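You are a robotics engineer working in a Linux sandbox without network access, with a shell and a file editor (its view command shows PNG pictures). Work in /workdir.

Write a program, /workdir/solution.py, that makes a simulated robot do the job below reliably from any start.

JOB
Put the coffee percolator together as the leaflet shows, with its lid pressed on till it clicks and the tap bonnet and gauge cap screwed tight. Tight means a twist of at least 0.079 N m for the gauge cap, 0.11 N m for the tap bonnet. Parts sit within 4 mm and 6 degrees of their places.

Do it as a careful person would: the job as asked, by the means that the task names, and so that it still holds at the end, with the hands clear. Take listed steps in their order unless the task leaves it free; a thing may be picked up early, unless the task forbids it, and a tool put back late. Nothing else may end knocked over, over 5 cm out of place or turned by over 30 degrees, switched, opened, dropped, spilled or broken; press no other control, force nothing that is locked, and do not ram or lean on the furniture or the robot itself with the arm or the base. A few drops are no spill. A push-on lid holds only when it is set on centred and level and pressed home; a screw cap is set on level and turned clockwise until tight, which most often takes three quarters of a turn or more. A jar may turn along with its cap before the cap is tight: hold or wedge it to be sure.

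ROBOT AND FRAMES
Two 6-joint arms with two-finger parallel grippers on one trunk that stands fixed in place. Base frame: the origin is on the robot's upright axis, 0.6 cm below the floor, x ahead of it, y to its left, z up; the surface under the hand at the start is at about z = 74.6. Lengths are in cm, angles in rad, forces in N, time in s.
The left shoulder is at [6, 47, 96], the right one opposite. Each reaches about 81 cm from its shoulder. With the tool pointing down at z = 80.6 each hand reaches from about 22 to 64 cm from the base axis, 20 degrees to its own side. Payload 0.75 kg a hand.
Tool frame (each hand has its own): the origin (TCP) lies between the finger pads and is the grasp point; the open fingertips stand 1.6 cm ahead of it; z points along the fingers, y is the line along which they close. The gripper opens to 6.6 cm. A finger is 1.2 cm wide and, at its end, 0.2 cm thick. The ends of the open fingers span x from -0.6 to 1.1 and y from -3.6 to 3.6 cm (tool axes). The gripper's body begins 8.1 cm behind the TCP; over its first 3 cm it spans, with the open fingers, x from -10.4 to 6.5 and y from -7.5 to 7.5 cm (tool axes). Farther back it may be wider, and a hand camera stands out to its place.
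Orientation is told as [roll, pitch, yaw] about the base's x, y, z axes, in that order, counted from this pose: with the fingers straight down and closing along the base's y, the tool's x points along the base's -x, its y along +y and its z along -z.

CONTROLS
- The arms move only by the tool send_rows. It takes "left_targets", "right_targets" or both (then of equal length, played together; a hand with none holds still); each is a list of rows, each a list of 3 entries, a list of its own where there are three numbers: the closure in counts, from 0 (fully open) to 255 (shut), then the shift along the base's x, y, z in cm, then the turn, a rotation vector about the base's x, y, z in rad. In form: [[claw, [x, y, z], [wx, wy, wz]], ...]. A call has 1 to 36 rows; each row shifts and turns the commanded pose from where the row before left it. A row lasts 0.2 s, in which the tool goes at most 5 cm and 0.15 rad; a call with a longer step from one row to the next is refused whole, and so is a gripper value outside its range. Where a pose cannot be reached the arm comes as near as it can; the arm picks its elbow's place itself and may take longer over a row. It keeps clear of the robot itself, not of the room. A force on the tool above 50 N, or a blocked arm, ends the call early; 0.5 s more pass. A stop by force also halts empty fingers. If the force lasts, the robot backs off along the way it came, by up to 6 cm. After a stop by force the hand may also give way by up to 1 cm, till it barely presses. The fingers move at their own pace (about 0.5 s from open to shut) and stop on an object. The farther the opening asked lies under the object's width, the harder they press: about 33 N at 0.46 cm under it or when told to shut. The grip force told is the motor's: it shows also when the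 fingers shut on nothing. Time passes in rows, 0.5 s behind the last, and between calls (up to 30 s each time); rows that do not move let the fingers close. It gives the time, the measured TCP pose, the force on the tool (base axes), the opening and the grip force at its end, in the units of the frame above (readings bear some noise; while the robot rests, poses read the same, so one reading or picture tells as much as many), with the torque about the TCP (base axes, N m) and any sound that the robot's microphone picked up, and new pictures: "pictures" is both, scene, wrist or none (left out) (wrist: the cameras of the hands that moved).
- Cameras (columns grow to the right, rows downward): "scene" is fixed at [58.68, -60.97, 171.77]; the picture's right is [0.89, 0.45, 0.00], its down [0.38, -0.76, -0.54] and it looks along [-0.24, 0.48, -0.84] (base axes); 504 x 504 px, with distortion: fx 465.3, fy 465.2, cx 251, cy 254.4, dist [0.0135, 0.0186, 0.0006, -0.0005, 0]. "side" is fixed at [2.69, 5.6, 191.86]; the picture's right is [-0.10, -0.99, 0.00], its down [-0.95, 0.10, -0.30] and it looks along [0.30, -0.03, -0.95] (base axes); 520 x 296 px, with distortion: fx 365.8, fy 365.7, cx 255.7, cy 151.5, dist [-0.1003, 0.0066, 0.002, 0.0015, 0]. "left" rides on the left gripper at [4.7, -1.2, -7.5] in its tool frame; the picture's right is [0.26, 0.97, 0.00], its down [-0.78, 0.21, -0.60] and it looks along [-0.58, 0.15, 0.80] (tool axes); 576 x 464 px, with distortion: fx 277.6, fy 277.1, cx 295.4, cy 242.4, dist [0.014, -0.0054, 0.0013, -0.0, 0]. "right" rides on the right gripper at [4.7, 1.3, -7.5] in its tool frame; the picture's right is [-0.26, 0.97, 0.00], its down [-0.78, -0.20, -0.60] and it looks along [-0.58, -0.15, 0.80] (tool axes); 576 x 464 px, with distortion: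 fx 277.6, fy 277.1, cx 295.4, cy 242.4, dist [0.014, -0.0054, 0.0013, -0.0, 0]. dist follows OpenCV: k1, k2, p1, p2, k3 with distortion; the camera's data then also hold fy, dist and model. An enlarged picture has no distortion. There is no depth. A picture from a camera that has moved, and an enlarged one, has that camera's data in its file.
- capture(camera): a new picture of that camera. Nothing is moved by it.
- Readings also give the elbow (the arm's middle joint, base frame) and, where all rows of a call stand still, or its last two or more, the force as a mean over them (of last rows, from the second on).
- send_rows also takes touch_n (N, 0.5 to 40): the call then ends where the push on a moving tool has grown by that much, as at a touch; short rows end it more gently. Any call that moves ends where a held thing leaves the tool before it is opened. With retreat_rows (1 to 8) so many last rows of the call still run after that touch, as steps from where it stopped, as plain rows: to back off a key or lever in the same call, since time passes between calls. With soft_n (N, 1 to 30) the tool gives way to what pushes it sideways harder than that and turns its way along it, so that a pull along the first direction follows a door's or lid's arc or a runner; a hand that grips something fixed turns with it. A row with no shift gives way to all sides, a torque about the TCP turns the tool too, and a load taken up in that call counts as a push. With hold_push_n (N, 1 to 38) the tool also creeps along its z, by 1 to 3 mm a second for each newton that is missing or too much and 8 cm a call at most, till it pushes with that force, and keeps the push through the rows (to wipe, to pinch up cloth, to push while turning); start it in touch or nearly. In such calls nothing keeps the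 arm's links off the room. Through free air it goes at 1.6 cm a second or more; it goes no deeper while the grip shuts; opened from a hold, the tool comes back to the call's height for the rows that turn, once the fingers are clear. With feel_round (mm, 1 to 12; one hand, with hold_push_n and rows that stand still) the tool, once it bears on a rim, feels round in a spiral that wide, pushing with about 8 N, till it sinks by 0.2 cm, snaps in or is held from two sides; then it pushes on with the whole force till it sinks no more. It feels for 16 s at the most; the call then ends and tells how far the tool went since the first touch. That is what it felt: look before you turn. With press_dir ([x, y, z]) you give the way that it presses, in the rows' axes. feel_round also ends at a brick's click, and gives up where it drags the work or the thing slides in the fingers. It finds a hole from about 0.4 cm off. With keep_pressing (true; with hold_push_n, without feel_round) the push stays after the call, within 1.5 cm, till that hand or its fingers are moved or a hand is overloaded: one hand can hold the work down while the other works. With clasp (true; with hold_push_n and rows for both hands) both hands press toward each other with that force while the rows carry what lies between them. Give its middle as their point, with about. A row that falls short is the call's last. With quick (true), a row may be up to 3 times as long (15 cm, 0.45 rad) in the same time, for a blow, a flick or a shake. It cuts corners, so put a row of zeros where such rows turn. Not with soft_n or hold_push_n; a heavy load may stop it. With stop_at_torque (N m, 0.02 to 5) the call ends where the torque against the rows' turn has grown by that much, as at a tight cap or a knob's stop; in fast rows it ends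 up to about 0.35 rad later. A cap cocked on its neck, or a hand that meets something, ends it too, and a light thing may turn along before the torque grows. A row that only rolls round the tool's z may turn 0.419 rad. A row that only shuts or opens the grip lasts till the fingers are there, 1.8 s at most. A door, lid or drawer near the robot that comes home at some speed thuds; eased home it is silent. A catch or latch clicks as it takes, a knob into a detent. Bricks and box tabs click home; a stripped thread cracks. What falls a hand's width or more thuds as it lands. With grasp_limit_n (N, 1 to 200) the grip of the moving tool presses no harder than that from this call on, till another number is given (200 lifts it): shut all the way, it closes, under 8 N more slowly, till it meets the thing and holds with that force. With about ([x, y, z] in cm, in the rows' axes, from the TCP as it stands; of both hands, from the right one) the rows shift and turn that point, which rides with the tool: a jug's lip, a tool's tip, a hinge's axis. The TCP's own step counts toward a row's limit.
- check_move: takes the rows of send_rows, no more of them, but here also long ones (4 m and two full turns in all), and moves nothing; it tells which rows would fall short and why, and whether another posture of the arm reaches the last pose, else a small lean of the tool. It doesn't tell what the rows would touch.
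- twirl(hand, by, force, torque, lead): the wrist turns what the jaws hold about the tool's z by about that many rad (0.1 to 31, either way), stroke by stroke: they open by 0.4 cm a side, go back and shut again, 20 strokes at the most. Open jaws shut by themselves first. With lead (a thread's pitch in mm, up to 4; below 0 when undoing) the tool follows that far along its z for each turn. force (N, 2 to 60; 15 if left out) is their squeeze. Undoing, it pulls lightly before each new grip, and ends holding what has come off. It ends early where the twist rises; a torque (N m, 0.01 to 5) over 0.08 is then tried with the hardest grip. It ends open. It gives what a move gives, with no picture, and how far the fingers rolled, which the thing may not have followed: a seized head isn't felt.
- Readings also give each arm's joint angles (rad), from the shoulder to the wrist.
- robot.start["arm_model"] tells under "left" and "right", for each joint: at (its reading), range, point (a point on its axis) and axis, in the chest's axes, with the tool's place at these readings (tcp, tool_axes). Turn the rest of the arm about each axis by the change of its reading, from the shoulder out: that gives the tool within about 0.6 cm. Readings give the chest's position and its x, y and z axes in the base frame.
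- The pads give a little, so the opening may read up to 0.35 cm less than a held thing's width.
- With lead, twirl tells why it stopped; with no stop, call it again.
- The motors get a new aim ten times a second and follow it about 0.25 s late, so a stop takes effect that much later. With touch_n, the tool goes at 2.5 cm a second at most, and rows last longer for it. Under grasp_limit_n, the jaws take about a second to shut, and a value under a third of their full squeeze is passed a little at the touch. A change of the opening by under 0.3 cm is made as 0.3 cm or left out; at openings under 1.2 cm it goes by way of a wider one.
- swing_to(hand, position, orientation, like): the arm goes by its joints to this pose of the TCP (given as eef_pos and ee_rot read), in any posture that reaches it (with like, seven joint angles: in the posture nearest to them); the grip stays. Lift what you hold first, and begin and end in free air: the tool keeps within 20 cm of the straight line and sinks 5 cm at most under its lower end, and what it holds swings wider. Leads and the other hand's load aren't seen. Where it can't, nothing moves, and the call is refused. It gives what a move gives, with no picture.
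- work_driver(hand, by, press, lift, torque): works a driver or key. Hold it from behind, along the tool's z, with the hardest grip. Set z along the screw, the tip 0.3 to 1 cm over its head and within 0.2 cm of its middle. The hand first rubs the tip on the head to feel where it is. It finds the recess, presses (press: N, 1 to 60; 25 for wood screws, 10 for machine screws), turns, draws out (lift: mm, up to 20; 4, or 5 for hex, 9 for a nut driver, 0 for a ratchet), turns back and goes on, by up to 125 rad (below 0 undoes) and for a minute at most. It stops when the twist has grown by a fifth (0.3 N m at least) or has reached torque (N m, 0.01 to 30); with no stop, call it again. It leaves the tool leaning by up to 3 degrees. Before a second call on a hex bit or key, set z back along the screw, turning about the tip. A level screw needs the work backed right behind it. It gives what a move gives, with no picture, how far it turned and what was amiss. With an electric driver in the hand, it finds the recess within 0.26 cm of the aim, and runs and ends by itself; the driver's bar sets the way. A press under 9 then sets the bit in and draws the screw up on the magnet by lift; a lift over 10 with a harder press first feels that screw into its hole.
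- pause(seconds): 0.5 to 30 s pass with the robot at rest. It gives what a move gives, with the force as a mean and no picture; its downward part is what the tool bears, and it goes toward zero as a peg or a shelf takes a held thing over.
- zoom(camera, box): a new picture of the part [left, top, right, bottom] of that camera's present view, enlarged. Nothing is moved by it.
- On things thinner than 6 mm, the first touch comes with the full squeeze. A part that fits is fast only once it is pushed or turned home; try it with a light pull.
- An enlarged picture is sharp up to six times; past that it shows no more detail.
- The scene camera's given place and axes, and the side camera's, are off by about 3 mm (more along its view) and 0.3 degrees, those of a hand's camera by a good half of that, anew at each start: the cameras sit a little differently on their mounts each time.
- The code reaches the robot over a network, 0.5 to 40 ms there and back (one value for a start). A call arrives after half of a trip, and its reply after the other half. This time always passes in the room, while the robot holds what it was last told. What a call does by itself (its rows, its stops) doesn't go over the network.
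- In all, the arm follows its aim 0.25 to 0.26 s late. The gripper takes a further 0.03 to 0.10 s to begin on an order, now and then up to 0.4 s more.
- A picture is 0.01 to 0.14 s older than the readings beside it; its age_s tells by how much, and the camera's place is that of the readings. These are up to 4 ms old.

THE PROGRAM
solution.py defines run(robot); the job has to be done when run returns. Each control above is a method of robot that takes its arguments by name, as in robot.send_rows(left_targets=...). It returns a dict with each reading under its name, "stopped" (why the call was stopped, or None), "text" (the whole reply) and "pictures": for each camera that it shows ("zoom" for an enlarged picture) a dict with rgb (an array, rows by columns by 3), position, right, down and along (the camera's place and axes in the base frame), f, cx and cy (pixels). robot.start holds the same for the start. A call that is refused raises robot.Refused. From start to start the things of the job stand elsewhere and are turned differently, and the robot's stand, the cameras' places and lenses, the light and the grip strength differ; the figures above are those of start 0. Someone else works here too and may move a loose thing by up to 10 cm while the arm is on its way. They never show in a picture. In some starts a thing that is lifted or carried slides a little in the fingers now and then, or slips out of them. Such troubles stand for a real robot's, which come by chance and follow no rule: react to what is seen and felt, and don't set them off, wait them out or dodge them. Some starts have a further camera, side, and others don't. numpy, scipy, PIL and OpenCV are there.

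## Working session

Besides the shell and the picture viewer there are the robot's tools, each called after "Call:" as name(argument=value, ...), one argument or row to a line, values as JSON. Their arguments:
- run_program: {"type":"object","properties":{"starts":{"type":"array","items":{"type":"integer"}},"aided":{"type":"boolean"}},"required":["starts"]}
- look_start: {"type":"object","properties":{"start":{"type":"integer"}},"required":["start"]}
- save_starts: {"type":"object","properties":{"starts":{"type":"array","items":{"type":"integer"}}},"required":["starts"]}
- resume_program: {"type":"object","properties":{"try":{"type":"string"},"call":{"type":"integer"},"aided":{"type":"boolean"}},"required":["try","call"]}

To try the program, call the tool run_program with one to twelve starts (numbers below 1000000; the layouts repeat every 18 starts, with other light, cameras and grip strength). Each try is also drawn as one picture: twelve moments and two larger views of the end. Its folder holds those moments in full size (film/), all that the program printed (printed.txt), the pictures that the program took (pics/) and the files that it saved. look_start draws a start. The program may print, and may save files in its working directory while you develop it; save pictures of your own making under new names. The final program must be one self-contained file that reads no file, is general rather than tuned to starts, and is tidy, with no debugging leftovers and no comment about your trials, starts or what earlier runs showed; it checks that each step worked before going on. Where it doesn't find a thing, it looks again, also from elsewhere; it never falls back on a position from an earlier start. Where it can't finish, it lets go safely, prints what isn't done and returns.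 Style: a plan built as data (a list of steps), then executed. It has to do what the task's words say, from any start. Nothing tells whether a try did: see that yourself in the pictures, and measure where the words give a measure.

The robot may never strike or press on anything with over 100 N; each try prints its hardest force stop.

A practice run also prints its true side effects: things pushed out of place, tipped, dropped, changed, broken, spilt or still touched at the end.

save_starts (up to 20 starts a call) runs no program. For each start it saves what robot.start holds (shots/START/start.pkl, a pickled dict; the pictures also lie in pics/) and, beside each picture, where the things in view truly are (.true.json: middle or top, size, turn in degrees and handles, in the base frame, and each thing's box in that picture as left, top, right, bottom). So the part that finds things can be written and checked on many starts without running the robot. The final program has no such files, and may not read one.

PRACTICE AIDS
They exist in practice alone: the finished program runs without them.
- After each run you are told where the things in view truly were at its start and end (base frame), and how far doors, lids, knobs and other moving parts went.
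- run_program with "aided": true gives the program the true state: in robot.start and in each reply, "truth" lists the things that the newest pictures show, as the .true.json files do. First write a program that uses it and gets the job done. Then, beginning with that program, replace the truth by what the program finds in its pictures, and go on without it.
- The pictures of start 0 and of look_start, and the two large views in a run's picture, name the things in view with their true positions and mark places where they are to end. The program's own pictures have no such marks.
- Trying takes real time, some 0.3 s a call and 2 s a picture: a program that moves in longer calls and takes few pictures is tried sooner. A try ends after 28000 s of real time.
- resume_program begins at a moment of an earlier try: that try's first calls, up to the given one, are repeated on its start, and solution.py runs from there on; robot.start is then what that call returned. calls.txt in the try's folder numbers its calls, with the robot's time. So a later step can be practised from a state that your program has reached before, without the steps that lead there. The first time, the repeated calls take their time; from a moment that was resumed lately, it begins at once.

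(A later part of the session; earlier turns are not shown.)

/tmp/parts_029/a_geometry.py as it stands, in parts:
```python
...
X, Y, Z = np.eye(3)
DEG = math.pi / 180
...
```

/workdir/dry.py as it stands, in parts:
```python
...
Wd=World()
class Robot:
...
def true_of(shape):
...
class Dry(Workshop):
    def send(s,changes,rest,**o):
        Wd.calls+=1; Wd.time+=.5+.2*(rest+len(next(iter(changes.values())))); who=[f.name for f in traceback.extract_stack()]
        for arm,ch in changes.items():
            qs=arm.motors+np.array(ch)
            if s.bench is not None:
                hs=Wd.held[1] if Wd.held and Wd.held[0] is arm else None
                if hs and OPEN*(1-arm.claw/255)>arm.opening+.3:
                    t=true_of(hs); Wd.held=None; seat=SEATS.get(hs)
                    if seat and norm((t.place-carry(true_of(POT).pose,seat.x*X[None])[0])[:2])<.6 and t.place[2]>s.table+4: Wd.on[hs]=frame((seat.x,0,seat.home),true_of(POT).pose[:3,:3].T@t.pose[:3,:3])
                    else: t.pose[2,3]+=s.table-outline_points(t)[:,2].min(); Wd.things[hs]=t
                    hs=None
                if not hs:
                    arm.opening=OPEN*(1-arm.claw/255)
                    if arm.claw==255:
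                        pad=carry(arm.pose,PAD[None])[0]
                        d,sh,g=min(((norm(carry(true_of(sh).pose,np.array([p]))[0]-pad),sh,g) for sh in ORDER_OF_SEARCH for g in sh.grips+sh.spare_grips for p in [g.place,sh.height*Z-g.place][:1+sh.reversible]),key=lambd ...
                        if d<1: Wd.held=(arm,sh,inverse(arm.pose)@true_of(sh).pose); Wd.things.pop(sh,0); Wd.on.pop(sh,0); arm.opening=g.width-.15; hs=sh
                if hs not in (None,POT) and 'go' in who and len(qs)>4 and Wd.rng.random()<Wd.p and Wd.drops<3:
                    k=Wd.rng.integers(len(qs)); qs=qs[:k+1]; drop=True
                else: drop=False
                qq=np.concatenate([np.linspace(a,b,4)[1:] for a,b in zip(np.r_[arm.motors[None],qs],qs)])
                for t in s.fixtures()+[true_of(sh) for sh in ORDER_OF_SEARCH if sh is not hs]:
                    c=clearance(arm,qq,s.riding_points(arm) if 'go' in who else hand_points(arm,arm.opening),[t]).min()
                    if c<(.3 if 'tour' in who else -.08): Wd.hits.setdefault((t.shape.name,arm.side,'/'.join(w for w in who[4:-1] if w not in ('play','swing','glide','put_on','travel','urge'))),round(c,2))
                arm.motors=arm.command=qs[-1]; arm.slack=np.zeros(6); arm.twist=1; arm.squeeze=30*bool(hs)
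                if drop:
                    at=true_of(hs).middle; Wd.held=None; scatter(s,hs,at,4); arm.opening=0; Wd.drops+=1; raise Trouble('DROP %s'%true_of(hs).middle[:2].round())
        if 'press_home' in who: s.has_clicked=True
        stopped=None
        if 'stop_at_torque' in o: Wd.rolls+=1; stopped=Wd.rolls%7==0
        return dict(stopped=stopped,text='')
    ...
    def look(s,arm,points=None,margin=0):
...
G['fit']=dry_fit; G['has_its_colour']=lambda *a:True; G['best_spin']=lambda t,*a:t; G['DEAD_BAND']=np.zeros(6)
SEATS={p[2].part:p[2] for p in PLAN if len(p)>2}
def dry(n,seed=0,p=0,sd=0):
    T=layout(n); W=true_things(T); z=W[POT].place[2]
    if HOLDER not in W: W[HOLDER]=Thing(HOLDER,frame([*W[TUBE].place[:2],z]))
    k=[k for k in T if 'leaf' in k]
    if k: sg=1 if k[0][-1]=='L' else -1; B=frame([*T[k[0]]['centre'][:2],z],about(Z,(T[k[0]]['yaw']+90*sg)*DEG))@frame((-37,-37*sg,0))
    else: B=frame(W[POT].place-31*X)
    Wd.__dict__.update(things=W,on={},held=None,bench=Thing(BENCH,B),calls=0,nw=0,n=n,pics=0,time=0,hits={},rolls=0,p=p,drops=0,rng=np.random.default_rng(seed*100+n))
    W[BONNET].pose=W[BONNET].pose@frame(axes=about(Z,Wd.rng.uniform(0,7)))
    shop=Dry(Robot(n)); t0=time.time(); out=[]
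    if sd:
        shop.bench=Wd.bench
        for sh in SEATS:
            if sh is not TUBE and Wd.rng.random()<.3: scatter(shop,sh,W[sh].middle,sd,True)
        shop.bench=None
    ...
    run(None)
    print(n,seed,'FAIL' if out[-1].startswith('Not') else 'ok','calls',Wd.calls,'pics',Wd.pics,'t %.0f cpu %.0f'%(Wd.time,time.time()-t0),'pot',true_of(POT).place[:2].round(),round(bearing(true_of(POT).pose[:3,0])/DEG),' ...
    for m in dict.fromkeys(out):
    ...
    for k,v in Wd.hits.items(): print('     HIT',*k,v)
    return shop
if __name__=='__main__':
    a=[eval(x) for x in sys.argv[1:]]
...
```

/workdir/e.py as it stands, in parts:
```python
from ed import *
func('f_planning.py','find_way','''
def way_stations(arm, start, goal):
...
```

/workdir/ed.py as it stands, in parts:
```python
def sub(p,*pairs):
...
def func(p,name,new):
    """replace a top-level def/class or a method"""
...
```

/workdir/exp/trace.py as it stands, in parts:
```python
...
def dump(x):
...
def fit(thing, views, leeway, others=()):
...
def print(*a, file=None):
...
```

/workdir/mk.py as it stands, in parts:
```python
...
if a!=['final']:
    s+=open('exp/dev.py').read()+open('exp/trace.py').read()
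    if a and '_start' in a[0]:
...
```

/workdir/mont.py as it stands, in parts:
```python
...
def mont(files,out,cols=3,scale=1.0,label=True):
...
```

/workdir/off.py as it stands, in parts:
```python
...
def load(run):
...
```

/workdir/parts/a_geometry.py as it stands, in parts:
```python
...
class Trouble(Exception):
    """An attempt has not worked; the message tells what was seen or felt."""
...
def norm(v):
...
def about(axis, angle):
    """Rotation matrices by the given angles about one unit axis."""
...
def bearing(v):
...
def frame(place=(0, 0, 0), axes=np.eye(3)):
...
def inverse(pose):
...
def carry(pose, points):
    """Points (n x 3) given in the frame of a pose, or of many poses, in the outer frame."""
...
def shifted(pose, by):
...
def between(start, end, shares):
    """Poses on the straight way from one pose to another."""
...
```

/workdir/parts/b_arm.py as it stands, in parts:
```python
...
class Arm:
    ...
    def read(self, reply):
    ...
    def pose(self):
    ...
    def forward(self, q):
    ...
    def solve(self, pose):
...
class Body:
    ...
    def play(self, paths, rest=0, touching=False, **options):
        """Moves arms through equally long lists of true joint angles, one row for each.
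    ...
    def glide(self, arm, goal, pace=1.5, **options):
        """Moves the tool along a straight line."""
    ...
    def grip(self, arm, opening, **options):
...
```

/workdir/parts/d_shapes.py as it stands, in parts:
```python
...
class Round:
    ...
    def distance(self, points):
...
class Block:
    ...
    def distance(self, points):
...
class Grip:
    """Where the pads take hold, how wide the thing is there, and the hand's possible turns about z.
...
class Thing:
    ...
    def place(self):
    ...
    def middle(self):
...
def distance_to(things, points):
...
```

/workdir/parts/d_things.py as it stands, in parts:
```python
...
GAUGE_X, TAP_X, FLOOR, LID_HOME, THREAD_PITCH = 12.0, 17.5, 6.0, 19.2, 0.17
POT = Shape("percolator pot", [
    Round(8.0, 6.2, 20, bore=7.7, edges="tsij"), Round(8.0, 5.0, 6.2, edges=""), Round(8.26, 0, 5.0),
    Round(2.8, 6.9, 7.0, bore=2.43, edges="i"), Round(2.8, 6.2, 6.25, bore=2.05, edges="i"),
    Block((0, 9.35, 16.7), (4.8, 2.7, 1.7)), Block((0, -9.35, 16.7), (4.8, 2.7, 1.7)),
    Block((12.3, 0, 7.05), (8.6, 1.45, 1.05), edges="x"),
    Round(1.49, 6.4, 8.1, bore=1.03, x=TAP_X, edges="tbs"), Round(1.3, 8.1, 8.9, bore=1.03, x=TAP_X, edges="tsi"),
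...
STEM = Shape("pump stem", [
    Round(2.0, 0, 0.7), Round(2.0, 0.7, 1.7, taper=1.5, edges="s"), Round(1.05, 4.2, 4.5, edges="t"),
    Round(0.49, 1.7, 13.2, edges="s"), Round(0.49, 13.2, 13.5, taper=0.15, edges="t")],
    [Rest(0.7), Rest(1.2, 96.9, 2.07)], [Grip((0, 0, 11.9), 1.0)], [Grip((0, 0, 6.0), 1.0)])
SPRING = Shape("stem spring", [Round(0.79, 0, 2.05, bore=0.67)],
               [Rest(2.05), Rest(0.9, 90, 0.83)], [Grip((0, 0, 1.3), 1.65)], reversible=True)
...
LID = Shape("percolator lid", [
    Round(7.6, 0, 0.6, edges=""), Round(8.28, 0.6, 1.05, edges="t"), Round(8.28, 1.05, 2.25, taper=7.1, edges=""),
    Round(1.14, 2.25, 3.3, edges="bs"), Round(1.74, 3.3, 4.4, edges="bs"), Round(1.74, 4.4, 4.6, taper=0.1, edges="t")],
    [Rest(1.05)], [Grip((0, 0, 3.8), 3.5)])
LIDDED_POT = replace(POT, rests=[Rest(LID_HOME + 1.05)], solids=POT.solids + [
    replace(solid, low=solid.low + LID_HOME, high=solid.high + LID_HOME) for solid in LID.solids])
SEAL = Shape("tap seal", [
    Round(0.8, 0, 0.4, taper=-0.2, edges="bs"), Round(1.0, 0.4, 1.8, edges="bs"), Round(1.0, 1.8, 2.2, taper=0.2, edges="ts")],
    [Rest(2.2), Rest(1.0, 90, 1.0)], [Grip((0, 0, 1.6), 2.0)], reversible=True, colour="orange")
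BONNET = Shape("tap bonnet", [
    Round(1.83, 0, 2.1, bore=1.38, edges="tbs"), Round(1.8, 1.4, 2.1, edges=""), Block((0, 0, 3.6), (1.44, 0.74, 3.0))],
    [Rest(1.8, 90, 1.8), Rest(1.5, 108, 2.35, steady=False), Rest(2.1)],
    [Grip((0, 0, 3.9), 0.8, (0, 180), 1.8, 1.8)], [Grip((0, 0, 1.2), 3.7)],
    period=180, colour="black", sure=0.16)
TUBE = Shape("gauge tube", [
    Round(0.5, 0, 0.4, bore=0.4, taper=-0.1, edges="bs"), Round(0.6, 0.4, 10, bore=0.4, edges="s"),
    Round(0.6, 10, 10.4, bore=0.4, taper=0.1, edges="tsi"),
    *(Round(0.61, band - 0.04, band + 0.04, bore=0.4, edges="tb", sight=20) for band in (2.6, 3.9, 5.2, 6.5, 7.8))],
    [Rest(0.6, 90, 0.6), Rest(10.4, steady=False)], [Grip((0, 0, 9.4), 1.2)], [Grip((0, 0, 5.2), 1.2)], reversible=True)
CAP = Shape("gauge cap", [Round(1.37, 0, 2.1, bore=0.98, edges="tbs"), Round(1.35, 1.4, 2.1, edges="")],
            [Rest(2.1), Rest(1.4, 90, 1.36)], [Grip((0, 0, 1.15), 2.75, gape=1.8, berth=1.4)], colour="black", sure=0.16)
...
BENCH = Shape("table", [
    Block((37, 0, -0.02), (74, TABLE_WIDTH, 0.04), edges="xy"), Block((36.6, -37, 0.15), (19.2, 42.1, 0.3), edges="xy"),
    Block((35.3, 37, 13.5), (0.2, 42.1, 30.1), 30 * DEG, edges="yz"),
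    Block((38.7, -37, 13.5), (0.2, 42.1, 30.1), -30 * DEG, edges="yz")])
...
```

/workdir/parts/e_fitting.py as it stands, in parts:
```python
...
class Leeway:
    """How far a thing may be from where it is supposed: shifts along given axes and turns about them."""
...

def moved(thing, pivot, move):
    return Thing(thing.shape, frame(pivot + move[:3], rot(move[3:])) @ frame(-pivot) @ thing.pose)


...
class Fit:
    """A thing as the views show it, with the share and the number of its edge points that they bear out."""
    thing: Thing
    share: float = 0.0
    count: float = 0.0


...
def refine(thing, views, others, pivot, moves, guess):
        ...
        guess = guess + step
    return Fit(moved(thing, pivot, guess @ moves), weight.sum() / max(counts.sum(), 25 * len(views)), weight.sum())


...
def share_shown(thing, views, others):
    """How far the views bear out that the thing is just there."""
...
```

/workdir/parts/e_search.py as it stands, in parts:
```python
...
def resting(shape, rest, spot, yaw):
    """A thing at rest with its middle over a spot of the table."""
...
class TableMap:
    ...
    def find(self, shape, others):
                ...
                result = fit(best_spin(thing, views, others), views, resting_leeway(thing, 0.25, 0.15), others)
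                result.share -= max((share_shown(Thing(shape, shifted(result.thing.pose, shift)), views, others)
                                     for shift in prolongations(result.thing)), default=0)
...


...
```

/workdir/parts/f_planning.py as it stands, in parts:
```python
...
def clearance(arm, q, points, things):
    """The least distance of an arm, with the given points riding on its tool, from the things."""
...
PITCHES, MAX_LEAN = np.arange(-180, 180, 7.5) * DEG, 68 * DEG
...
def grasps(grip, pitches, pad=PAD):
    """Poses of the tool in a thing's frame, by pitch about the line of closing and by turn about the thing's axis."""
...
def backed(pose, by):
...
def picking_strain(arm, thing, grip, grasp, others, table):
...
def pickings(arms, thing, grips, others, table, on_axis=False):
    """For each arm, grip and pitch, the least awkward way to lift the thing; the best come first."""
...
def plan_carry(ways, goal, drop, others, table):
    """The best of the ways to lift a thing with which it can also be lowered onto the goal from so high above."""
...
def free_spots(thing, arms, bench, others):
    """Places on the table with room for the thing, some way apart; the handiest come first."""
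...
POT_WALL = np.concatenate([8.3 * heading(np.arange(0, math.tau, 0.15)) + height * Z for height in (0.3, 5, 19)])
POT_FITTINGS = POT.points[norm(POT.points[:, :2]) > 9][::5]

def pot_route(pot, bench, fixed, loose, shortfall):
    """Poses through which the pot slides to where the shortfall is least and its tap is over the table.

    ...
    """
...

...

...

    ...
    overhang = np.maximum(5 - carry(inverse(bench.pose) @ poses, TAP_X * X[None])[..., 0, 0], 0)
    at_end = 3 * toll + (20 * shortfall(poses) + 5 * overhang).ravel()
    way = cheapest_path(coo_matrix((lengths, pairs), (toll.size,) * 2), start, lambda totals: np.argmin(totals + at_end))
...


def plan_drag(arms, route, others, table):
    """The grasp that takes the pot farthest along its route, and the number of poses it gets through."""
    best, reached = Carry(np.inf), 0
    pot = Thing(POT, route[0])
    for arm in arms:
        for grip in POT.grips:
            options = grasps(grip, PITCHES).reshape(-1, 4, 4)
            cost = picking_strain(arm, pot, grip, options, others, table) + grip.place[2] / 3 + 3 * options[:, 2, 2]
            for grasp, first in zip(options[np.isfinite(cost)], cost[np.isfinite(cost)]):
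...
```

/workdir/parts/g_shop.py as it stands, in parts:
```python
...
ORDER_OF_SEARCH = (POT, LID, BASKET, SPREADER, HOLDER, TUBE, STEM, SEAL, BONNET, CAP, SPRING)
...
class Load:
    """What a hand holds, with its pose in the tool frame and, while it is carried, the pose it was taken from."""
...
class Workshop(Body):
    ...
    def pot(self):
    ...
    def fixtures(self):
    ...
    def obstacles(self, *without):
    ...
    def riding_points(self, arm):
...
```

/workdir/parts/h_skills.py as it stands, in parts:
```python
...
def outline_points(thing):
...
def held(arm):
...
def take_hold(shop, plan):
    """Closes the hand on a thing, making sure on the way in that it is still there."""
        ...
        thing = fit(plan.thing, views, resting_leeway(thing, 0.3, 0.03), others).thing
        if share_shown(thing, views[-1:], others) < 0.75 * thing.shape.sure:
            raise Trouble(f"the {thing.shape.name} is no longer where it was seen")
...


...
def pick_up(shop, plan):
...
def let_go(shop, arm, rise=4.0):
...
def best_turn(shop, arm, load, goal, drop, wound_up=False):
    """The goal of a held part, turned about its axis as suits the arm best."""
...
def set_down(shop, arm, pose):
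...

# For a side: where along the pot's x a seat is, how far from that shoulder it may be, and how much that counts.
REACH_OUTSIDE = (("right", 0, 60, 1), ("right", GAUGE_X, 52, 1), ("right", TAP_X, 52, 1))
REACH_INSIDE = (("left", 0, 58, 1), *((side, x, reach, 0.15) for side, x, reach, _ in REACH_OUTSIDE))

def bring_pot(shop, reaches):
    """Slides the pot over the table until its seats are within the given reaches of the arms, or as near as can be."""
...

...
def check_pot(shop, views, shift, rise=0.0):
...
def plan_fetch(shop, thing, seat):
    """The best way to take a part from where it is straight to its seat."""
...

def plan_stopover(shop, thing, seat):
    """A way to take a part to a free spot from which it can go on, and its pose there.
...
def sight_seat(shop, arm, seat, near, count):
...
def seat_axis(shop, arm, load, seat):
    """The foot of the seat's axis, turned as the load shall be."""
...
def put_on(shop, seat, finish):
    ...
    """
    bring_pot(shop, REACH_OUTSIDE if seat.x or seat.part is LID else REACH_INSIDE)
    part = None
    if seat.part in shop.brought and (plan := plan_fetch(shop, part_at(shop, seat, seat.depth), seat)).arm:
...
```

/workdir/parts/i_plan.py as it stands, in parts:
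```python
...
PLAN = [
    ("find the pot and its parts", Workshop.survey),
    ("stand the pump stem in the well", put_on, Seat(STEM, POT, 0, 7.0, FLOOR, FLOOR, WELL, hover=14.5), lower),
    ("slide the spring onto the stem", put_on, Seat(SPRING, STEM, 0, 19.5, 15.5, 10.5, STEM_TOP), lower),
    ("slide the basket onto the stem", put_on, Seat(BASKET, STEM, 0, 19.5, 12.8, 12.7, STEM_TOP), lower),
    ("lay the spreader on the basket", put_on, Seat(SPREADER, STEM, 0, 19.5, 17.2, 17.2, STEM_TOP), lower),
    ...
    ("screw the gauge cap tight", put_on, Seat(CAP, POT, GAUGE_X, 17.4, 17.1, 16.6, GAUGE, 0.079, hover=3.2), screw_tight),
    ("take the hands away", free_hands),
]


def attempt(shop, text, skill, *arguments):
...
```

```bash
cd /workdir && python3 - <<'E'
from ed import *
sub('f_planning.py','at_end = 3 * toll + (','at_end = 3 * toll - 4 * soft + (')
sub('./dry.py',"SEATS={","_pu=pick_up\ndef pu(shop,plan): Wd.costs.append('%s%s%.0f'%(plan.thing.shape.name.split()[-1][:4],plan.arm.side[0].upper(),plan.cost)); _pu(shop,plan)\nG['pick_up']=pu\nSEATS={","calls=0,nw=0","calls=0,costs=[],nw=0",",flush=True)",",*Wd.costs,flush=True)","'calls',Wd.calls,'pics',Wd.pics,'t %.0f cpu %.0f'%(Wd.time,time.time()-t0)","'cpu %.0f'%(time.time()-t0)","-.08)","-.16)")
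E
cat > d <<'E'
#!/bin/bash
export OMP_NUM_THREADS=1 OPENBLAS_NUM_THREADS=1; (python3 dry.py 0 8 $@ > v/d0.txt 2>&1 & python3 dry.py 9 17 $@ > v/d1.txt 2>&1; wait); cat v/d0.txt v/d1.txt | tr -s ' ' | cut -c1-170
E
chmod +x d; ./d
```

```text
0 0 ok cpu 27 pot [41. 2.] -126 tap in 5 stemL3 spriL4 baskL3 spreL3 lidR3 sealR3 bonnR12 bonnR2 tubeR3 capR3
1 0 ok cpu 27 pot [40. 2.] -118 tap in 5 stemL3 spriL3 baskL3 spreL3 lidR3 sealR3 bonnR3 bonnR6 bonnR3 tubeR3 capR3
2 0 ok cpu 35 pot [30. -5.] -34 tap in 25 stemL3 spriL4 baskL3 spreL3 lidR2 sealR5 bonnR15 bonnR3 tubeR3 capR3
3 0 ok cpu 25 pot [42. 1.] -122 tap in 6 stemL3 spriL3 baskL3 spreL3 lidR3 sealR3 bonnR12 bonnR2 tubeR3 capR3
4 0 ok cpu 34 pot [52. -2.] -137 tap in 5 stemL3 spriL4 baskL3 spreL3 lidR4 sealR5 bonnR5 bonnR2 tubeR3 capR3
5 0 ok cpu 30 pot [40. 3.] -115 tap in 6 stemL3 spriL3 baskL3 spreL3 lidR3 sealR3 bonnR5 bonnR2 tubeR3 capR3
6 0 ok cpu 26 pot [43. -3.] -94 tap in 8 stemL4 spriL3 baskL4 spreL3 lidR3 sealR3 bonnR8 bonnR2 tubeR3 capR3
7 0 FAIL cpu 24 pot [31. -8.] -102 tap in 7 stemR3 spriL3 baskL4 spreL3 lidR2
 put the seal into the tap: no hand can take the tap seal the way it lies
8 0 ok cpu 26 pot [42. 1.] -111 tap in 6 stemL3 spriR6 baskL3 spreL3 lidR3 sealR3 bonnR6 bonnR3 tubeR3 capR3
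9 0 ok cpu 25 pot [42. 2.] -136 tap in 6 stemL3 spriL3 baskL3 spreL3 lidR3 sealR3 bonnR6 bonnR2 tubeR3 capR3
10 0 ok cpu 29 pot [45. -3.] -127 tap in 5 stemL4 spriL5 baskL4 spreL3 lidR3 sealR6 bonnR4 bonnR10 bonnR2 tubeR3 capR3
 HIT robot's stand right fetch/pu/pick_up/take_hold/settle -0.18
11 0 ok cpu 32 pot [41. 1.] -110 tap in 7 stemL3 spriL3 baskL3 spreL3 lidR3 sealL7 bonnR3 bonnR9 bonnR2 tubeR3 capR3
12 0 FAIL cpu 27 pot [43. 2.] -97 tap in 5 stemL4 spriL3 baskL3 spreL3 lidR3 sealR5 sealR5 sealR5 sealR5 sealR5
 put the seal into the tap: the tap seal is no longer where it was seen
13 0 ok cpu 28 pot [42. -6.] -88 tap in 9 stemR5 spriL4 baskL4 spreL4 lidR2 sealR5 bonnR7 bonnR2 tubeR3 capR3
14 0 ok cpu 28 pot [41. 1.] -134 tap in 5 stemL3 spriL3 baskL3 spreL3 lidR3 sealR3 bonnR3 bonnR11 bonnR3 tubeR3 capR3
 HIT surroundings right engage/line_up/sight_seat/look_round/go/go -0.44
15 0 ok cpu 34 pot [42. 1.] -102 tap in 6 stemL3 spriL3 baskL3 spreL3 lidR3 sealR3 bonnR8 bonnR2 tubeR3 capR3
16 0 FAIL cpu 26 pot [41. 1.] -124 tap in 6 stemL3 spriL7 spriL3 baskL3 spreL3 lidR3 sealR3
 screw the tap bonnet tight: no hand can take the tap bonnet the way it lies
17 0 FAIL cpu 111 pot [42. 0.] -123 tap in 6 stemL4 spriL3 baskL3 spreL3 lidR3 sealR4 bonnL4 bonnL2 bonnL2 bonnL2 bonnL2 bonnL2 bonnL2 bonnL2 bonnL2 bonnL2 bonnL2 bonnL2 
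 screw the tap bonnet tight: no hand can take the tap bonnet to its seat
 HIT percolator pot right engage/line_up/sight_seat/look_round/go/go -0.26
```

```bash
cd /workdir && python3 - <<'E'
from ed import *
sub('./dry.py',"    return shop\n","""    if out[-1].startswith('Not'):
        pickle.dump((Wd.bench.pose,{s.name:t.pose for s,t in Wd.things.items()},{s.name:p for s,p in Wd.on.items()}),open(f'v/fail_{n}_{seed}.pkl','wb'))
    return shop
BY={s.name:s for s in ORDER_OF_SEARCH}
def failed(n,seed=0):
    B,T,O=pickle.load(open(f'v/fail_{n}_{seed}.pkl','rb')); s=Dry(Robot(n)); s.bench=Thing(BENCH,B); s.things={BY[k]:Thing(BY[k],p) for k,p in T.items()}; s.fitted={BY[k]:p for k,p in O.items()}; return s
def top(shop,k=4.5):
    im=np.full((int(62*k),int(130*k),3),255,np.uint8)
    for t in [shop.bench]+shop.obstacles():
        c=(255,0,0) if t.shape in (SEAL,SPRING,CAP,BONNET,TUBE,STEM) else (0,0,0) if t.shape in ORDER_OF_SEARCH else (150,150,220)
        for p in outline_points(t): cv2.circle(im,(int((65-p[1])*k),int((75-p[0])*k)),1,c,-1)
    return im
""")
E
cat > t11.py <<'E'
from dry import *
for n in map(int,sys.argv[1:]): dry(n)
E
export OMP_NUM_THREADS=1 OPENBLAS_NUM_THREADS=1; python3 t11.py 7 12 16 >/dev/null & python3 t11.py 17 > /dev/null; wait; python3 -c "
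from dry import *
mont([top(failed(n)) for n in (7,12,16,17)],'v/a.png',2)"
```

```text
(no output)
```

View /workdir/v/a.png

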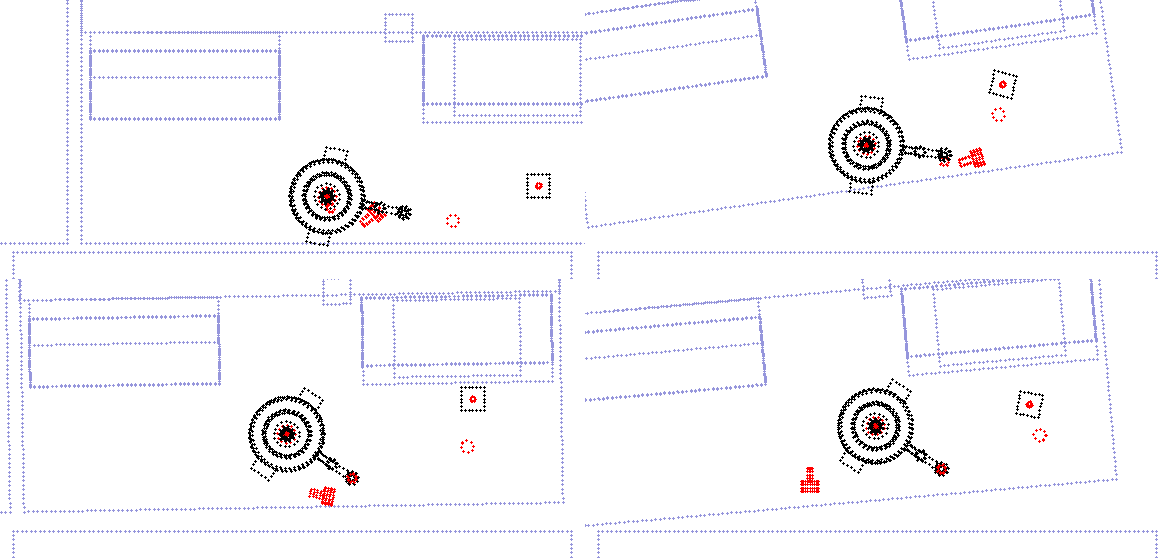

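```bash
cd /workdir && cat > e.py <<'E'
from ed import *
sub('f_planning.py','at_end = 3 * toll - 4 * soft + (20 * shortfall(poses) + 5 * overhang).ravel()',
'at_end = 3 * toll + (20 * shortfall(poses) + 4 * overhang + 2 * sum(crowding(poses, thing) ** 2 for thing in loose)).ravel()',
'''def pot_route(''','''def crowding(poses, thing):
    """By how much the wall or the tap of the pot in these poses is too near a thing for a hand to take it with ease."""
    x, y, _ = np.moveaxis(carry(inverse(poses), thing.middle[None])[..., 0, :], -1, 0)
    return np.maximum(np.maximum(15 - np.hypot(x, y), 8 - np.hypot(x - np.clip(x, 0, TAP_X), y)), 0)


def pot_route(''','''    pot = Thing(POT, route[0])
''','''    pot, bulk = Thing(POT, route[0]), Thing(LIDDED_POT, route[0])
''','picking_strain(arm, pot, grip, options','picking_strain(arm, bulk, grip, options')
s=open('parts/h_skills.py').read(); a=s.index('# For a side: where'); b=s.index('def bring_pot'); open('parts/h_skills.py','w').write(s[:a]+s[b:])
func('h_skills.py','bring_pot','''
def shortfall(shop, seat, poses):
    """By how much the seat of the pot in these poses and its part are beyond the easy reach of one arm."""
    def beyond(places, arm, reach):
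        return np.maximum(norm((places - arm.shoulder)[..., :2]) - reach, 0)

    seats, part = carry(poses, seat.x * X[None])[..., 0, :], shop.things[seat.part].middle
    costs = [(beyond(seats, arm, 52 if seat.x else 58), beyond(part, arm, 54)) for arm in shop.arms]
    return np.min([to_seat + to_part for to_seat, to_part in costs], axis=0) - min(to_part for _, to_part in costs)


def slide_pot(shop, seat):
    """Slides the pot to where this seat, and if possible the later ones, are easy to reach; first it clears the way."""
    def all_shortfalls(poses):
        return sum((0.7 if other is seat else 0.15) * shortfall(shop, other, poses) for other in SEATS if other.part in shop.things)

    fixed = shop.fixtures() + [thing for thing in shop.things.values() if not thing.shape.grips]
    loose = [thing for thing in shop.things.values() if thing.shape.grips and thing is not shop.pot]
    route = pot_route(shop.pot, shop.bench, fixed, loose, all_shortfalls)
    for thing in loose:
        crossed = thing.distance(carry(route, np.r_[POT_WALL, POT_FITTINGS])).min(1)
        if crossed.min() < min(0.5, crossed[0]) or crowding(route[-1], thing) > max(4, crowding(route[0], thing)):
            for plan, goal in itertools.islice(stopovers(shop, thing, route), 1):
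                move_on_table(shop, plan, goal)
    while len(route) > 1:
        route = drag_pot(shop, route)
    shop.shortfalls = {other: shortfall(shop, other, shop.pot.pose) for other in SEATS if other.x == seat.x and other.part in shop.things}


def drag_pot(shop, route):
    """Takes the pot as far along its route as one grasp can; returns the rest of the route."""
    plan, count = plan_drag(shop.arms, route, shop.obstacles(POT, *shop.fitted), shop.table)
    if not (arm := plan.arm):
        raise Trouble("no hand can take hold of the pot")
    take_hold(shop, plan)
    poses = np.concatenate([between(a, b, (0.25, 0.5, 0.75, 1)) for a, b in zip(route, route[1:count])])
    poses[:, 2, 3] = (arm.pose @ inverse(plan.grasp) @ frame(plan.grip.place))[2, 3] - plan.grip.place[2]
    for first in range(0, len(poses), 12):
        shop.play({arm: arm.solve(poses[first:first + 12] @ plan.grasp)}, touching=True)
    reached = held(arm).pose
    shop.things[POT] = Thing(POT, frame([*reached[:2, 3], shop.pot.place[2]], about(Z, bearing(reached[:3, 0]))))
    let_go(shop, arm)
    shop.glide(arm, backed(arm.pose, 2), rest=3)
    check_pot(shop, [shop.look(arm)], 1.5)
    return np.concatenate([shop.pot.pose[None], route[count:]])
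''')
func('h_skills.py','plan_stopover','''
def ways_to_shift(shop, thing):
    grips = thing.shape.grips + thing.shape.spare_grips
    narrow = [replace(grip, gape=0.9) for grip in grips]
    return pickings(shop.arms, thing, grips + narrow, shop.obstacles(thing.shape), shop.table)


def stopovers(shop, thing, route):
    """Ways to stand a part, or else to lay it, on a free spot off the pot's route, each with the part as it is then."""
    shape, others, ways = thing.shape, shop.obstacles(thing.shape), ways_to_shift(shop, thing)
    spots = free_spots(thing, shop.arms, shop.bench, others + [Thing(POT, pose) for pose in route[:0:-3]])
    rests = sorted((rest for rest in shape.rests if rest.steady), key=lambda rest: rest.tilt)
    for rest, spot in itertools.product(rests, spots):
        goals = [resting(shape, rest, spot, yaw) for yaw in np.arange(0, 360 if rest.tilt else 1, 30) * DEG]
        options = [(plan_carry(ways, goal.pose, 4.5, others, shop.table), goal) for goal in goals
                   if distance_to(others, outline_points(goal)).min() > 1.4 and crowding(route[-1], goal) < 3]
        yield from sorted((option for option in options if option[0].arm), key=lambda option: option[0].cost)


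def move_on_table(shop, plan, goal):
    pick_up(shop, plan)
    set_down(shop, plan.arm, best_turn(shop, plan.arm, plan.arm.load, goal.pose, 4.5))


def plan_next_leg(shop, seat):
    """The best way to take a part to its seat, or on to a spot from which it gets there more easily.

    Returns the plan, and the part as it is on that spot or None.
    """
    def onward_cost(part):
        upright = Thing(part.shape, frame([*part.middle[:2], shop.table]))
        cost = plan_fetch(shop, part, seat).cost
        if np.isinf(cost) and part.axis[2] < 0.9 and plan_fetch(shop, upright, seat).arm and seat.twist:
            cost = 6 + plan_carry(ways_to_shift(shop, part), upright.pose, 4.5, shop.obstacles(part.shape), shop.table).cost
        return cost

    direct = plan_fetch(shop, shop.things[seat.part], seat)
    options = [(direct.cost, direct, None)]
    for plan, goal in stopovers(shop, shop.things[seat.part], shop.pot.pose[None]) if direct.cost > 9 else ():
        if np.isfinite(cost := plan.cost + onward_cost(goal) + 1):
            options.append((cost, plan, goal))
        if len(options) > 6 or cost < 9:
            break
    return min(options, key=lambda option: option[0])[1:]
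''')
func('h_skills.py','fetch','''
def bring_near(shop, seat):
    """Moves the pot and the part about until a hand can take the part straight to its seat; returns how."""
    if seat.part not in shop.things:
        raise Trouble(f"the {seat.part.name} is not to be seen on the table")
    if shortfall(shop, seat, shop.pot.pose) > shop.shortfalls.get(seat, 0) + 3:
        slide_pot(shop, seat)
    for _ in range(5):
        plan, goal = plan_next_leg(shop, seat)
        if goal:
            move_on_table(shop, plan, goal)
        elif plan.arm:
            return plan
        else:
            slide_pot(shop, seat)
    raise Trouble(f"no hand can take the {seat.part.name} the way it lies")


def fetch(shop, seat):
    """Looks at the seat, then picks up its part in such a way that it can go onto it; returns the arm."""
    plan = bring_near(shop, seat)
    axis = seat_axis(shop, plan.arm, Load(seat.part, plan.grip, inverse(plan.grasp)), seat)
    sight_seat(shop, plan.arm, seat, shifted(axis, seat.over * Z) @ plan.grasp, 2)
    pick_up(shop, plan)
    return plan.arm
''')
sub('h_skills.py','''    bring_pot(shop, REACH_OUTSIDE if seat.x or seat.part is LID else REACH_INSIDE)
''','')
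sub('i_plan.py','''free_hands),
]
''','''free_hands),
]
SEATS = [arguments[0] for _, skill, *arguments in PLAN if skill is put_on]
''')
sub('./dry.py','SEATS={p','SEAT={p','SEATS.get','SEAT.get','sh in SEATS','sh in SEAT')
E
python3 e.py; ./d
```

```text
0 0 ok cpu 26 pot [40. 0.] -116 tap in 6 stemL3 spriL4 baskL3 spreL3 lidR3 sealR3 bonnR12 bonnR3 tubeR3 capR3
1 0 ok cpu 32 pot [39. -1.] -108 tap in 6 stemL3 spriL3 baskL3 spreL3 lidR3 sealR3 bonnR3 bonnR4 bonnR3 tubeR3 capR3
2 0 ok cpu 30 pot [ 30. -17.] 106 tap in 6 stemL3 spriL4 baskL3 spreL3 lidR2 sealL3 bonnR15 bonnR3 tubeR3 capR3
 HIT percolator lid right fetch/bring_near/slide_pot/drag_pot -0.21
3 0 ok cpu 25 pot [39. -0.] -112 tap in 6 stemL3 spriL3 baskL3 spreL3 lidR3 sealR3 bonnR12 bonnR2 tubeR3 capR3
4 0 ok cpu 29 pot [53. -3.] -138 tap in 6 stemL3 spriL3 baskL3 spreL3 lidR5 sealR5 bonnR5 bonnR2 tubeR3 capR3
5 0 ok cpu 27 pot [44. 4.] -115 tap in 10 stemL3 spriL3 baskL3 spreL3 lidR4 sealR3 bonnR5 bonnR2 tubeR3 capR3
6 0 ok cpu 27 pot [43. -3.] -74 tap in 14 stemL4 spriL4 baskL4 spreL3 lidR3 sealR3 bonnR7 bonnR3 tubeR3 capR3
7 0 ok cpu 41 pot [42. -8.] -122 tap in 12 stemR3 spriL4 baskL5 spreL4 lidR2 sealR4 bonnR4 bonnR6 bonnR3 tubeR3 capR4
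8 0 ok cpu 28 pot [42. 3.] -101 tap in 9 stemL3 spriR4 baskL3 spreL3 lidR3 sealR3 bonnR6 bonnR2 tubeR3 capR3
9 0 ok cpu 27 pot [42. 2.] -146 tap in 4 stemL3 spriL3 baskL3 spreL3 lidR3 sealR3 bonnR6 bonnR2 tubeR3 capR3
10 0 ok cpu 33 pot [46. -3.] -127 tap in 7 stemL4 spriR4 baskL4 spreL4 lidR3 sealR4 bonnR4 bonnR4 bonnR2 tubeR3 capR3
11 0 ok cpu 27 pot [44. -6.] 160 tap in -1 stemL3 spriL3 baskL3 spreL3 lidR4 sealL3 bonnR8 bonnR3 tubeR3 capR3
12 0 ok cpu 26 pot [49. -1.] -117 tap in 5 stemL3 spriL3 baskL3 spreL3 lidR5 sealR3 bonnR10 bonnR3 tubeR3 capR3
 HIT tap seal right fetch/bring_near/slide_pot/drag_pot -0.27
 HIT tap bonnet right fetch/bring_near/slide_pot/drag_pot -0.35
13 0 ok cpu 25 pot [42. -6.] -68 tap in 15 stemR5 spriL4 baskL4 spreL4 lidR2 sealR3 bonnR7 bonnR2 tubeR3 capR3
14 0 ok cpu 31 pot [41. 1.] -134 tap in 5 stemL3 spriL3 baskL3 spreL3 lidR3 sealR3 bonnR3 bonnR4 bonnR3 tubeR3 capR3
 HIT surroundings right engage/line_up/sight_seat/look_round/go/go -0.44
15 0 ok cpu 28 pot [46. 6.] -122 tap in 5 stemL3 spriL3 baskL3 spreL3 lidR4 sealR3 bonnR8 bonnR3 tubeR3 capR3
16 0 ok cpu 33 pot [44. 3.] -124 tap in 9 stemL3 spriL4 baskL3 spreL3 lidR3 sealR3 bonnR4 bonnR4 bonnR2 tubeR4 capR3
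17 0 ok cpu 32 pot [41. 0.] -173 tap in -3 stemL4 spriL3 baskL3 spreL3 lidR3 sealL5 bonnL4 bonnL4 bonnL4 tubeR3 capR3
```

```bash
cd /workdir && python3 - <<'E'
from ed import *
sub('f_planning.py','options = grasps(grip, PITCHES).reshape(-1, 4, 4)','options = grasps(grip, PITCHES[np.abs(PITCHES) < 46 * DEG]).reshape(-1, 4, 4)')
sub('./dry.py',",*Wd.costs,flush=True)",",'drops',Wd.drops,'picks',len(Wd.costs),*[c for c in Wd.costs if c[-2].isdigit() or c[-1] in '789'],flush=True)")
E
./d 1 0.15 6
```

```text
0 1 ok cpu 52 pot [44. 3.] -136 tap in 6 drops 3 picks 16 stemL12
1 1 FAIL cpu 51 pot [40. 1.] -78 tap in 17 drops 3 picks 16
 slide the basket onto the stem: DROP [36. 24.]
 screw the tap bonnet tight: DROP [ 47. -33.]
 slide the gauge tube into its sockets: DROP [ 42. -24.]
 slide the gauge tube into its sockets: the gauge tube doesn't sit in its place
 slide the gauge tube into its sockets: the gauge tube is not to be seen on the table
2 1 FAIL cpu 41 pot [32. -5.] -34 tap in 27 drops 3 picks 5 stemL10 stemL14
 stand the pump stem in the well: DROP [26. 19.]
 stand the pump stem in the well: DROP [27. 14.]
 stand the pump stem in the well: DROP [33. 8.]
 stand the pump stem in the well: no hand can take the pump stem the way it lies
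3 1 FAIL cpu 44 pot [37. -2.] -102 tap in 8 drops 2 picks 6 stemL7 spriL12
 stand the pump stem in the well: DROP [46. 9.]
 slide the spring onto the stem: DROP [34. 8.]
 slide the spring onto the stem: the stem spring doesn't sit in its place
 slide the spring onto the stem: the stem spring is not to be seen on the table
4 1 ok cpu 47 pot [53. -3.] -138 tap in 6 drops 3 picks 15 stemL8 stemL9
5 1 ok cpu 37 pot [44. 4.] -115 tap in 10 drops 3 picks 14 stemL10 bonnR10
6 1 ok cpu 41 pot [43. -9.] -74 tap in 14 drops 2 picks 14 stemL15 baskL8
7 1 ok cpu 72 pot [48. -8.] 168 tap in 10 drops 3 picks 16 stemL8 stemL9
8 1 ok cpu 58 pot [39. -2.] -101 tap in 6 drops 3 picks 15 stemL8 stemL8
9 1 FAIL cpu 52 pot [44. 2.] -127 tap in 10 drops 3 picks 10 sealR7
 slide the basket onto the stem: DROP [36. 23.]
 lay the spreader on the basket: DROP [33. 27.]
 put the seal into the tap: DROP [26. -8.]
 put the seal into the tap: the tap seal doesn't sit in its place
 put the seal into the tap: the tap seal is not to be seen on the table
10 1 ok cpu 28 pot [46. -3.] -137 tap in 5 drops 0 picks 10 bonnR15
11 1 ok cpu 49 pot [44. -6.] 160 tap in -1 drops 3 picks 14 bonnR9
 HIT pump stem right fetch/bring_near/slide_pot/drag_pot -0.24
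12 1 ok cpu 34 pot [49. -1.] -117 tap in 5 drops 2 picks 13 spriL11 bonnR8
 HIT tap seal right fetch/bring_near/slide_pot/drag_pot -0.27
 HIT tap bonnet right fetch/bring_near/slide_pot/drag_pot -0.35
13 1 ok cpu 34 pot [43. 3.] -88 tap in 11 drops 3 picks 13 spriL7 sealR8 bonnR8
 HIT percolator pot right engage/line_up/sight_seat/look_round/go/go -0.23
14 1 ok cpu 79 pot [41. 1.] -134 tap in 5 drops 3 picks 15 stemL12
15 1 FAIL cpu 34 pot [46. 6.] -122 tap in 5 drops 3 picks 14 bonnR8
 press the lid on till it clicks: DROP [ 48. -19.]
 put the seal into the tap: DROP [ 35. -12.]
 screw the tap bonnet tight: DROP [35. -8.]
 screw the tap bonnet tight: the tap bonnet is no longer where it was seen
16 1 ok cpu 33 pot [44. 3.] -124 tap in 9 drops 3 picks 12 bonnR10
17 1 ok cpu 46 pot [41. 0.] -173 tap in -3 drops 3 picks 16 bonnL8
```

```bash
cd /workdir && python3 - <<'E'
from ed import *
sub('./dry.py',"frame((seat.x,0,seat.home),true_of(POT).pose[:3,:3].T@t.pose[:3,:3])","frame((seat.x,0,seat.home))",",round(c,2))",",(round(c,2),Wd.calls,arm.forward(qq[clearance(arm,qq,s.riding_points(arm),[t]).argmin()])[:3,3].round(),t.middle.round()))")
E
cat > t11.py <<'E'
from dry import *
del PLAN[2:]
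dry(12)
s=failed(2,1); print(s.things[STEM].pose, len(ways_to_shift(s,s.things[STEM])))
mont([top(failed(n,1)) for n in (2,15)],'v/a.png',2)
E
python3 t11.py
```

```text
12 0 ok cpu 5 pot [49.  7.] -127 tap in 4 drops 0 picks 1
[[ 0.31  0.43  0.85 27.17]
 [ 0.67  0.54 -0.51 11.96]
 [-0.67  0.73 -0.12 76.17]
 [ 0.    0.    0.    1.  ]] 0
```

View /workdir/v/a.png

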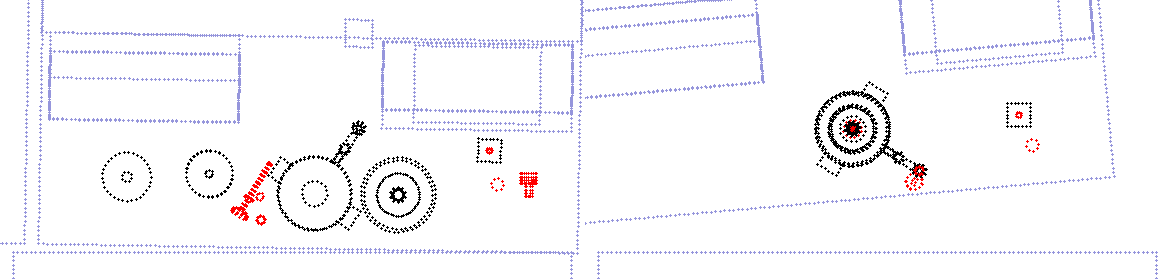

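```bash
cd /workdir && python3 - <<'E'
from ed import *
sub('d_things.py','[Grip((0, 0, 6.0), 1.0)]','[Grip((0, 0, z), 1.0) for z in (3, 6, 9)]','[Grip((0, 0, 5.2), 1.2)]','[Grip((0, 0, z), 1.2) for z in (5.2, 7.5)]')
sub('h_skills.py','def slide_pot(shop, seat):','def slide_pot(shop, seat, need_of_room=0.0):',
'''        return sum((0.7 if other is seat else 0.15) * shortfall(shop, other, poses) for other in SEATS if other.part in shop.things)
''','''        return need_of_room * crowding(poses, shop.things[seat.part]) + sum(
            (0.7 if other is seat else 0.15) * shortfall(shop, other, poses) for other in SEATS if other.part in shop.things)
''','''        else:
            slide_pot(shop, seat)''','''        else:
            slide_pot(shop, seat, need_of_room=3)''',
'''        if share_shown(thing, views[-1:], others) < 0.75 * thing.shape.sure:''','''        shown = fit(thing, views[-1:], JUST_THERE, others)
        if shown.expected > 20 and shown.share < 0.75 * thing.shape.sure:''')
func('e_fitting.py','share_shown','')
sub('e_fitting.py','''with the share and the number of its edge points that they bear out."""''','''with the share of its edge points that they bear out, of so many expected."""''','count: float = 0.0','expected: float = 0.0','len(views)), weight.sum())','len(views)), counts.sum())',
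'''def moved(''','''JUST_THERE = Leeway((0.04, 0.04, 0.04))


def moved(''')
s=open('parts/e_fitting.py').read().rstrip('\n')+'\n'; open('parts/e_fitting.py','w').write(s)
sub('e_search.py','share_shown(Thing(shape, shifted(result.thing.pose, shift)), views, others)','fit(Thing(shape, shifted(result.thing.pose, shift)), views, JUST_THERE, others).share')
sub('exp/trace.py','r.count','r.expected')
E
./d 2 0.15 6
```

```text
 NOWAY ['sight_seat', 'look_round', 'travel'] [ 28.49 -13.51 83.68] [ 1.17 0.41 1.84 -0.47 1. 2. ] (0.09, 'percolator pot') percolator lid
 NOWAY ['sight_seat', 'look_round', 'travel'] [ 27.79 -13.87 101.88] [ 1.02 -0.11 1.88 -0.08 0.98 0.2 ] (3.54, 'percolator pot') percolator lid
0 2 FAIL cpu 47 pot [40. 0.] -116 tap in 6 drops 2 picks 9
 press the lid on till it clicks: DROP [ 34. -24.]
 press the lid on till it clicks: DROP [ 29. -14.]
 press the lid on till it clicks: the right arm finds no clear way
 HIT percolator pot right free_hands/set_down/go/go (np.float64(-0.35), 348, array([ 28., -14., 84.]), array([40., 0., 85.]))
1 2 ok cpu 35 pot [39. -1.] -108 tap in 6 drops 3 picks 13 bonnR12
 HIT percolator pot right fetch/bring_near/move_on_table/set_down/go/go (np.float64(-0.27), 587, array([ 31., -18., 80.]), array([39., -1., 84.]))
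2 2 ok cpu 51 pot [ 30. -17.] 106 tap in 6 drops 2 picks 14 stemL17
 HIT percolator lid right fetch/bring_near/slide_pot/drag_pot (np.float64(-0.22), 395, array([ 40., -15., 92.]), array([ 30., -14., 96.]))
3 2 ok cpu 41 pot [37. 6.] -112 tap in 4 drops 3 picks 13 bonnR7 tubeR9
4 2 ok cpu 33 pot [52. -5.] -118 tap in 9 drops 1 picks 11
5 2 ok cpu 69 pot [37. 3.] -105 tap in 5 drops 3 picks 16 stemR7 spriL12
6 2 ok cpu 27 pot [43. -3.] -74 tap in 14 drops 1 picks 11 bonnR9
 NOWAY ['move_on_table', 'set_down', 'travel'] [ 39.75 -17.01 78.76] [0.47 0.54 1.99 1.23 0.65 0.59] (-0.08, 'percolator pot') pump stem
 NOWAY ['move_on_table', 'set_down', 'travel'] [ 27.59 -17.56 87.41] [ 0.52 0.55 1.8 0.84 1.53 -2.48] (2.66, 'percolator pot') pump stem
7 2 FAIL cpu 98 pot [ 52. -12.] 178 tap in 14 drops 2 picks 6 stemR8 stemR10 stemR10 stemR10
 stand the pump stem in the well: DROP [29. -1.]
 stand the pump stem in the well: DROP [ 39. -14.]
 stand the pump stem in the well: the right arm finds no clear way
 HIT percolator pot right free_hands/set_down/go/go (np.float64(-0.49), 145, array([ 40., -17., 79.]), array([ 52., -12., 83.]))
8 2 ok cpu 39 pot [51. -0.] -111 tap in 15 drops 3 picks 12 tubeR8
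 NOWAY ['move_on_table', 'set_down', 'travel'] [34.28 -5.92 80.07] [ 1.19 0.57 1.9 -1.41 0.58 2.14] (-0.18, 'percolator pot') pump stem
 NOWAY ['move_on_table', 'set_down', 'travel'] [29.62 -8. 84.6 ] [0.71 0.44 2.05 1.43 0.81 0.86] (5.0, 'coffee basket') pump stem
9 2 FAIL cpu 69 pot [50. 8.] -126 tap in 16 drops 1 picks 2 stemR7
 stand the pump stem in the well: DROP [34. -6.]
 stand the pump stem in the well: the right arm finds no clear way
 take the hands away: the right arm finds no clear way
10 2 ok cpu 51 pot [46. -3.] -127 tap in 7 drops 3 picks 15
11 2 ok cpu 39 pot [44. -6.] 160 tap in -1 drops 3 picks 13 bonnR9
12 2 ok cpu 38 pot [49. -1.] -117 tap in 5 drops 3 picks 13 bonnR9
 HIT tap seal right fetch/bring_near/slide_pot/drag_pot (np.float64(-0.42), 586, array([37., -7., 83.]), array([37., -6., 83.]))
 HIT tap bonnet right fetch/bring_near/slide_pot/drag_pot (np.float64(-0.32), 586, array([37., -8., 83.]), array([37., -6., 85.]))
13 2 ok cpu 27 pot [42. -6.] -68 tap in 15 drops 0 picks 10 bonnR8
14 2 ok cpu 56 pot [43. 3.] -144 tap in 5 drops 3 picks 15 stemL8 bonnR8
 HIT surroundings right engage/line_up/sight_seat/look_round/go/go (np.float64(-0.42), 424, array([ 44., -20., 84.]), array([24., 3., 87.]))
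15 2 ok cpu 35 pot [43. 3.] -102 tap in 7 drops 2 picks 13 bonnR7 capR10
16 2 FAIL cpu 39 pot [39. 1.] -114 tap in 7 drops 3 picks 6
 lay the spreader on the basket: DROP [43. 32.]
 lay the spreader on the basket: DROP [50. 16.]
 lay the spreader on the basket: DROP [55. 24.]
 lay the spreader on the basket: no hand can take the water spreader the way it lies
17 2 ok cpu 59 pot [41. 0.] -173 tap in -3 drops 3 picks 15
```

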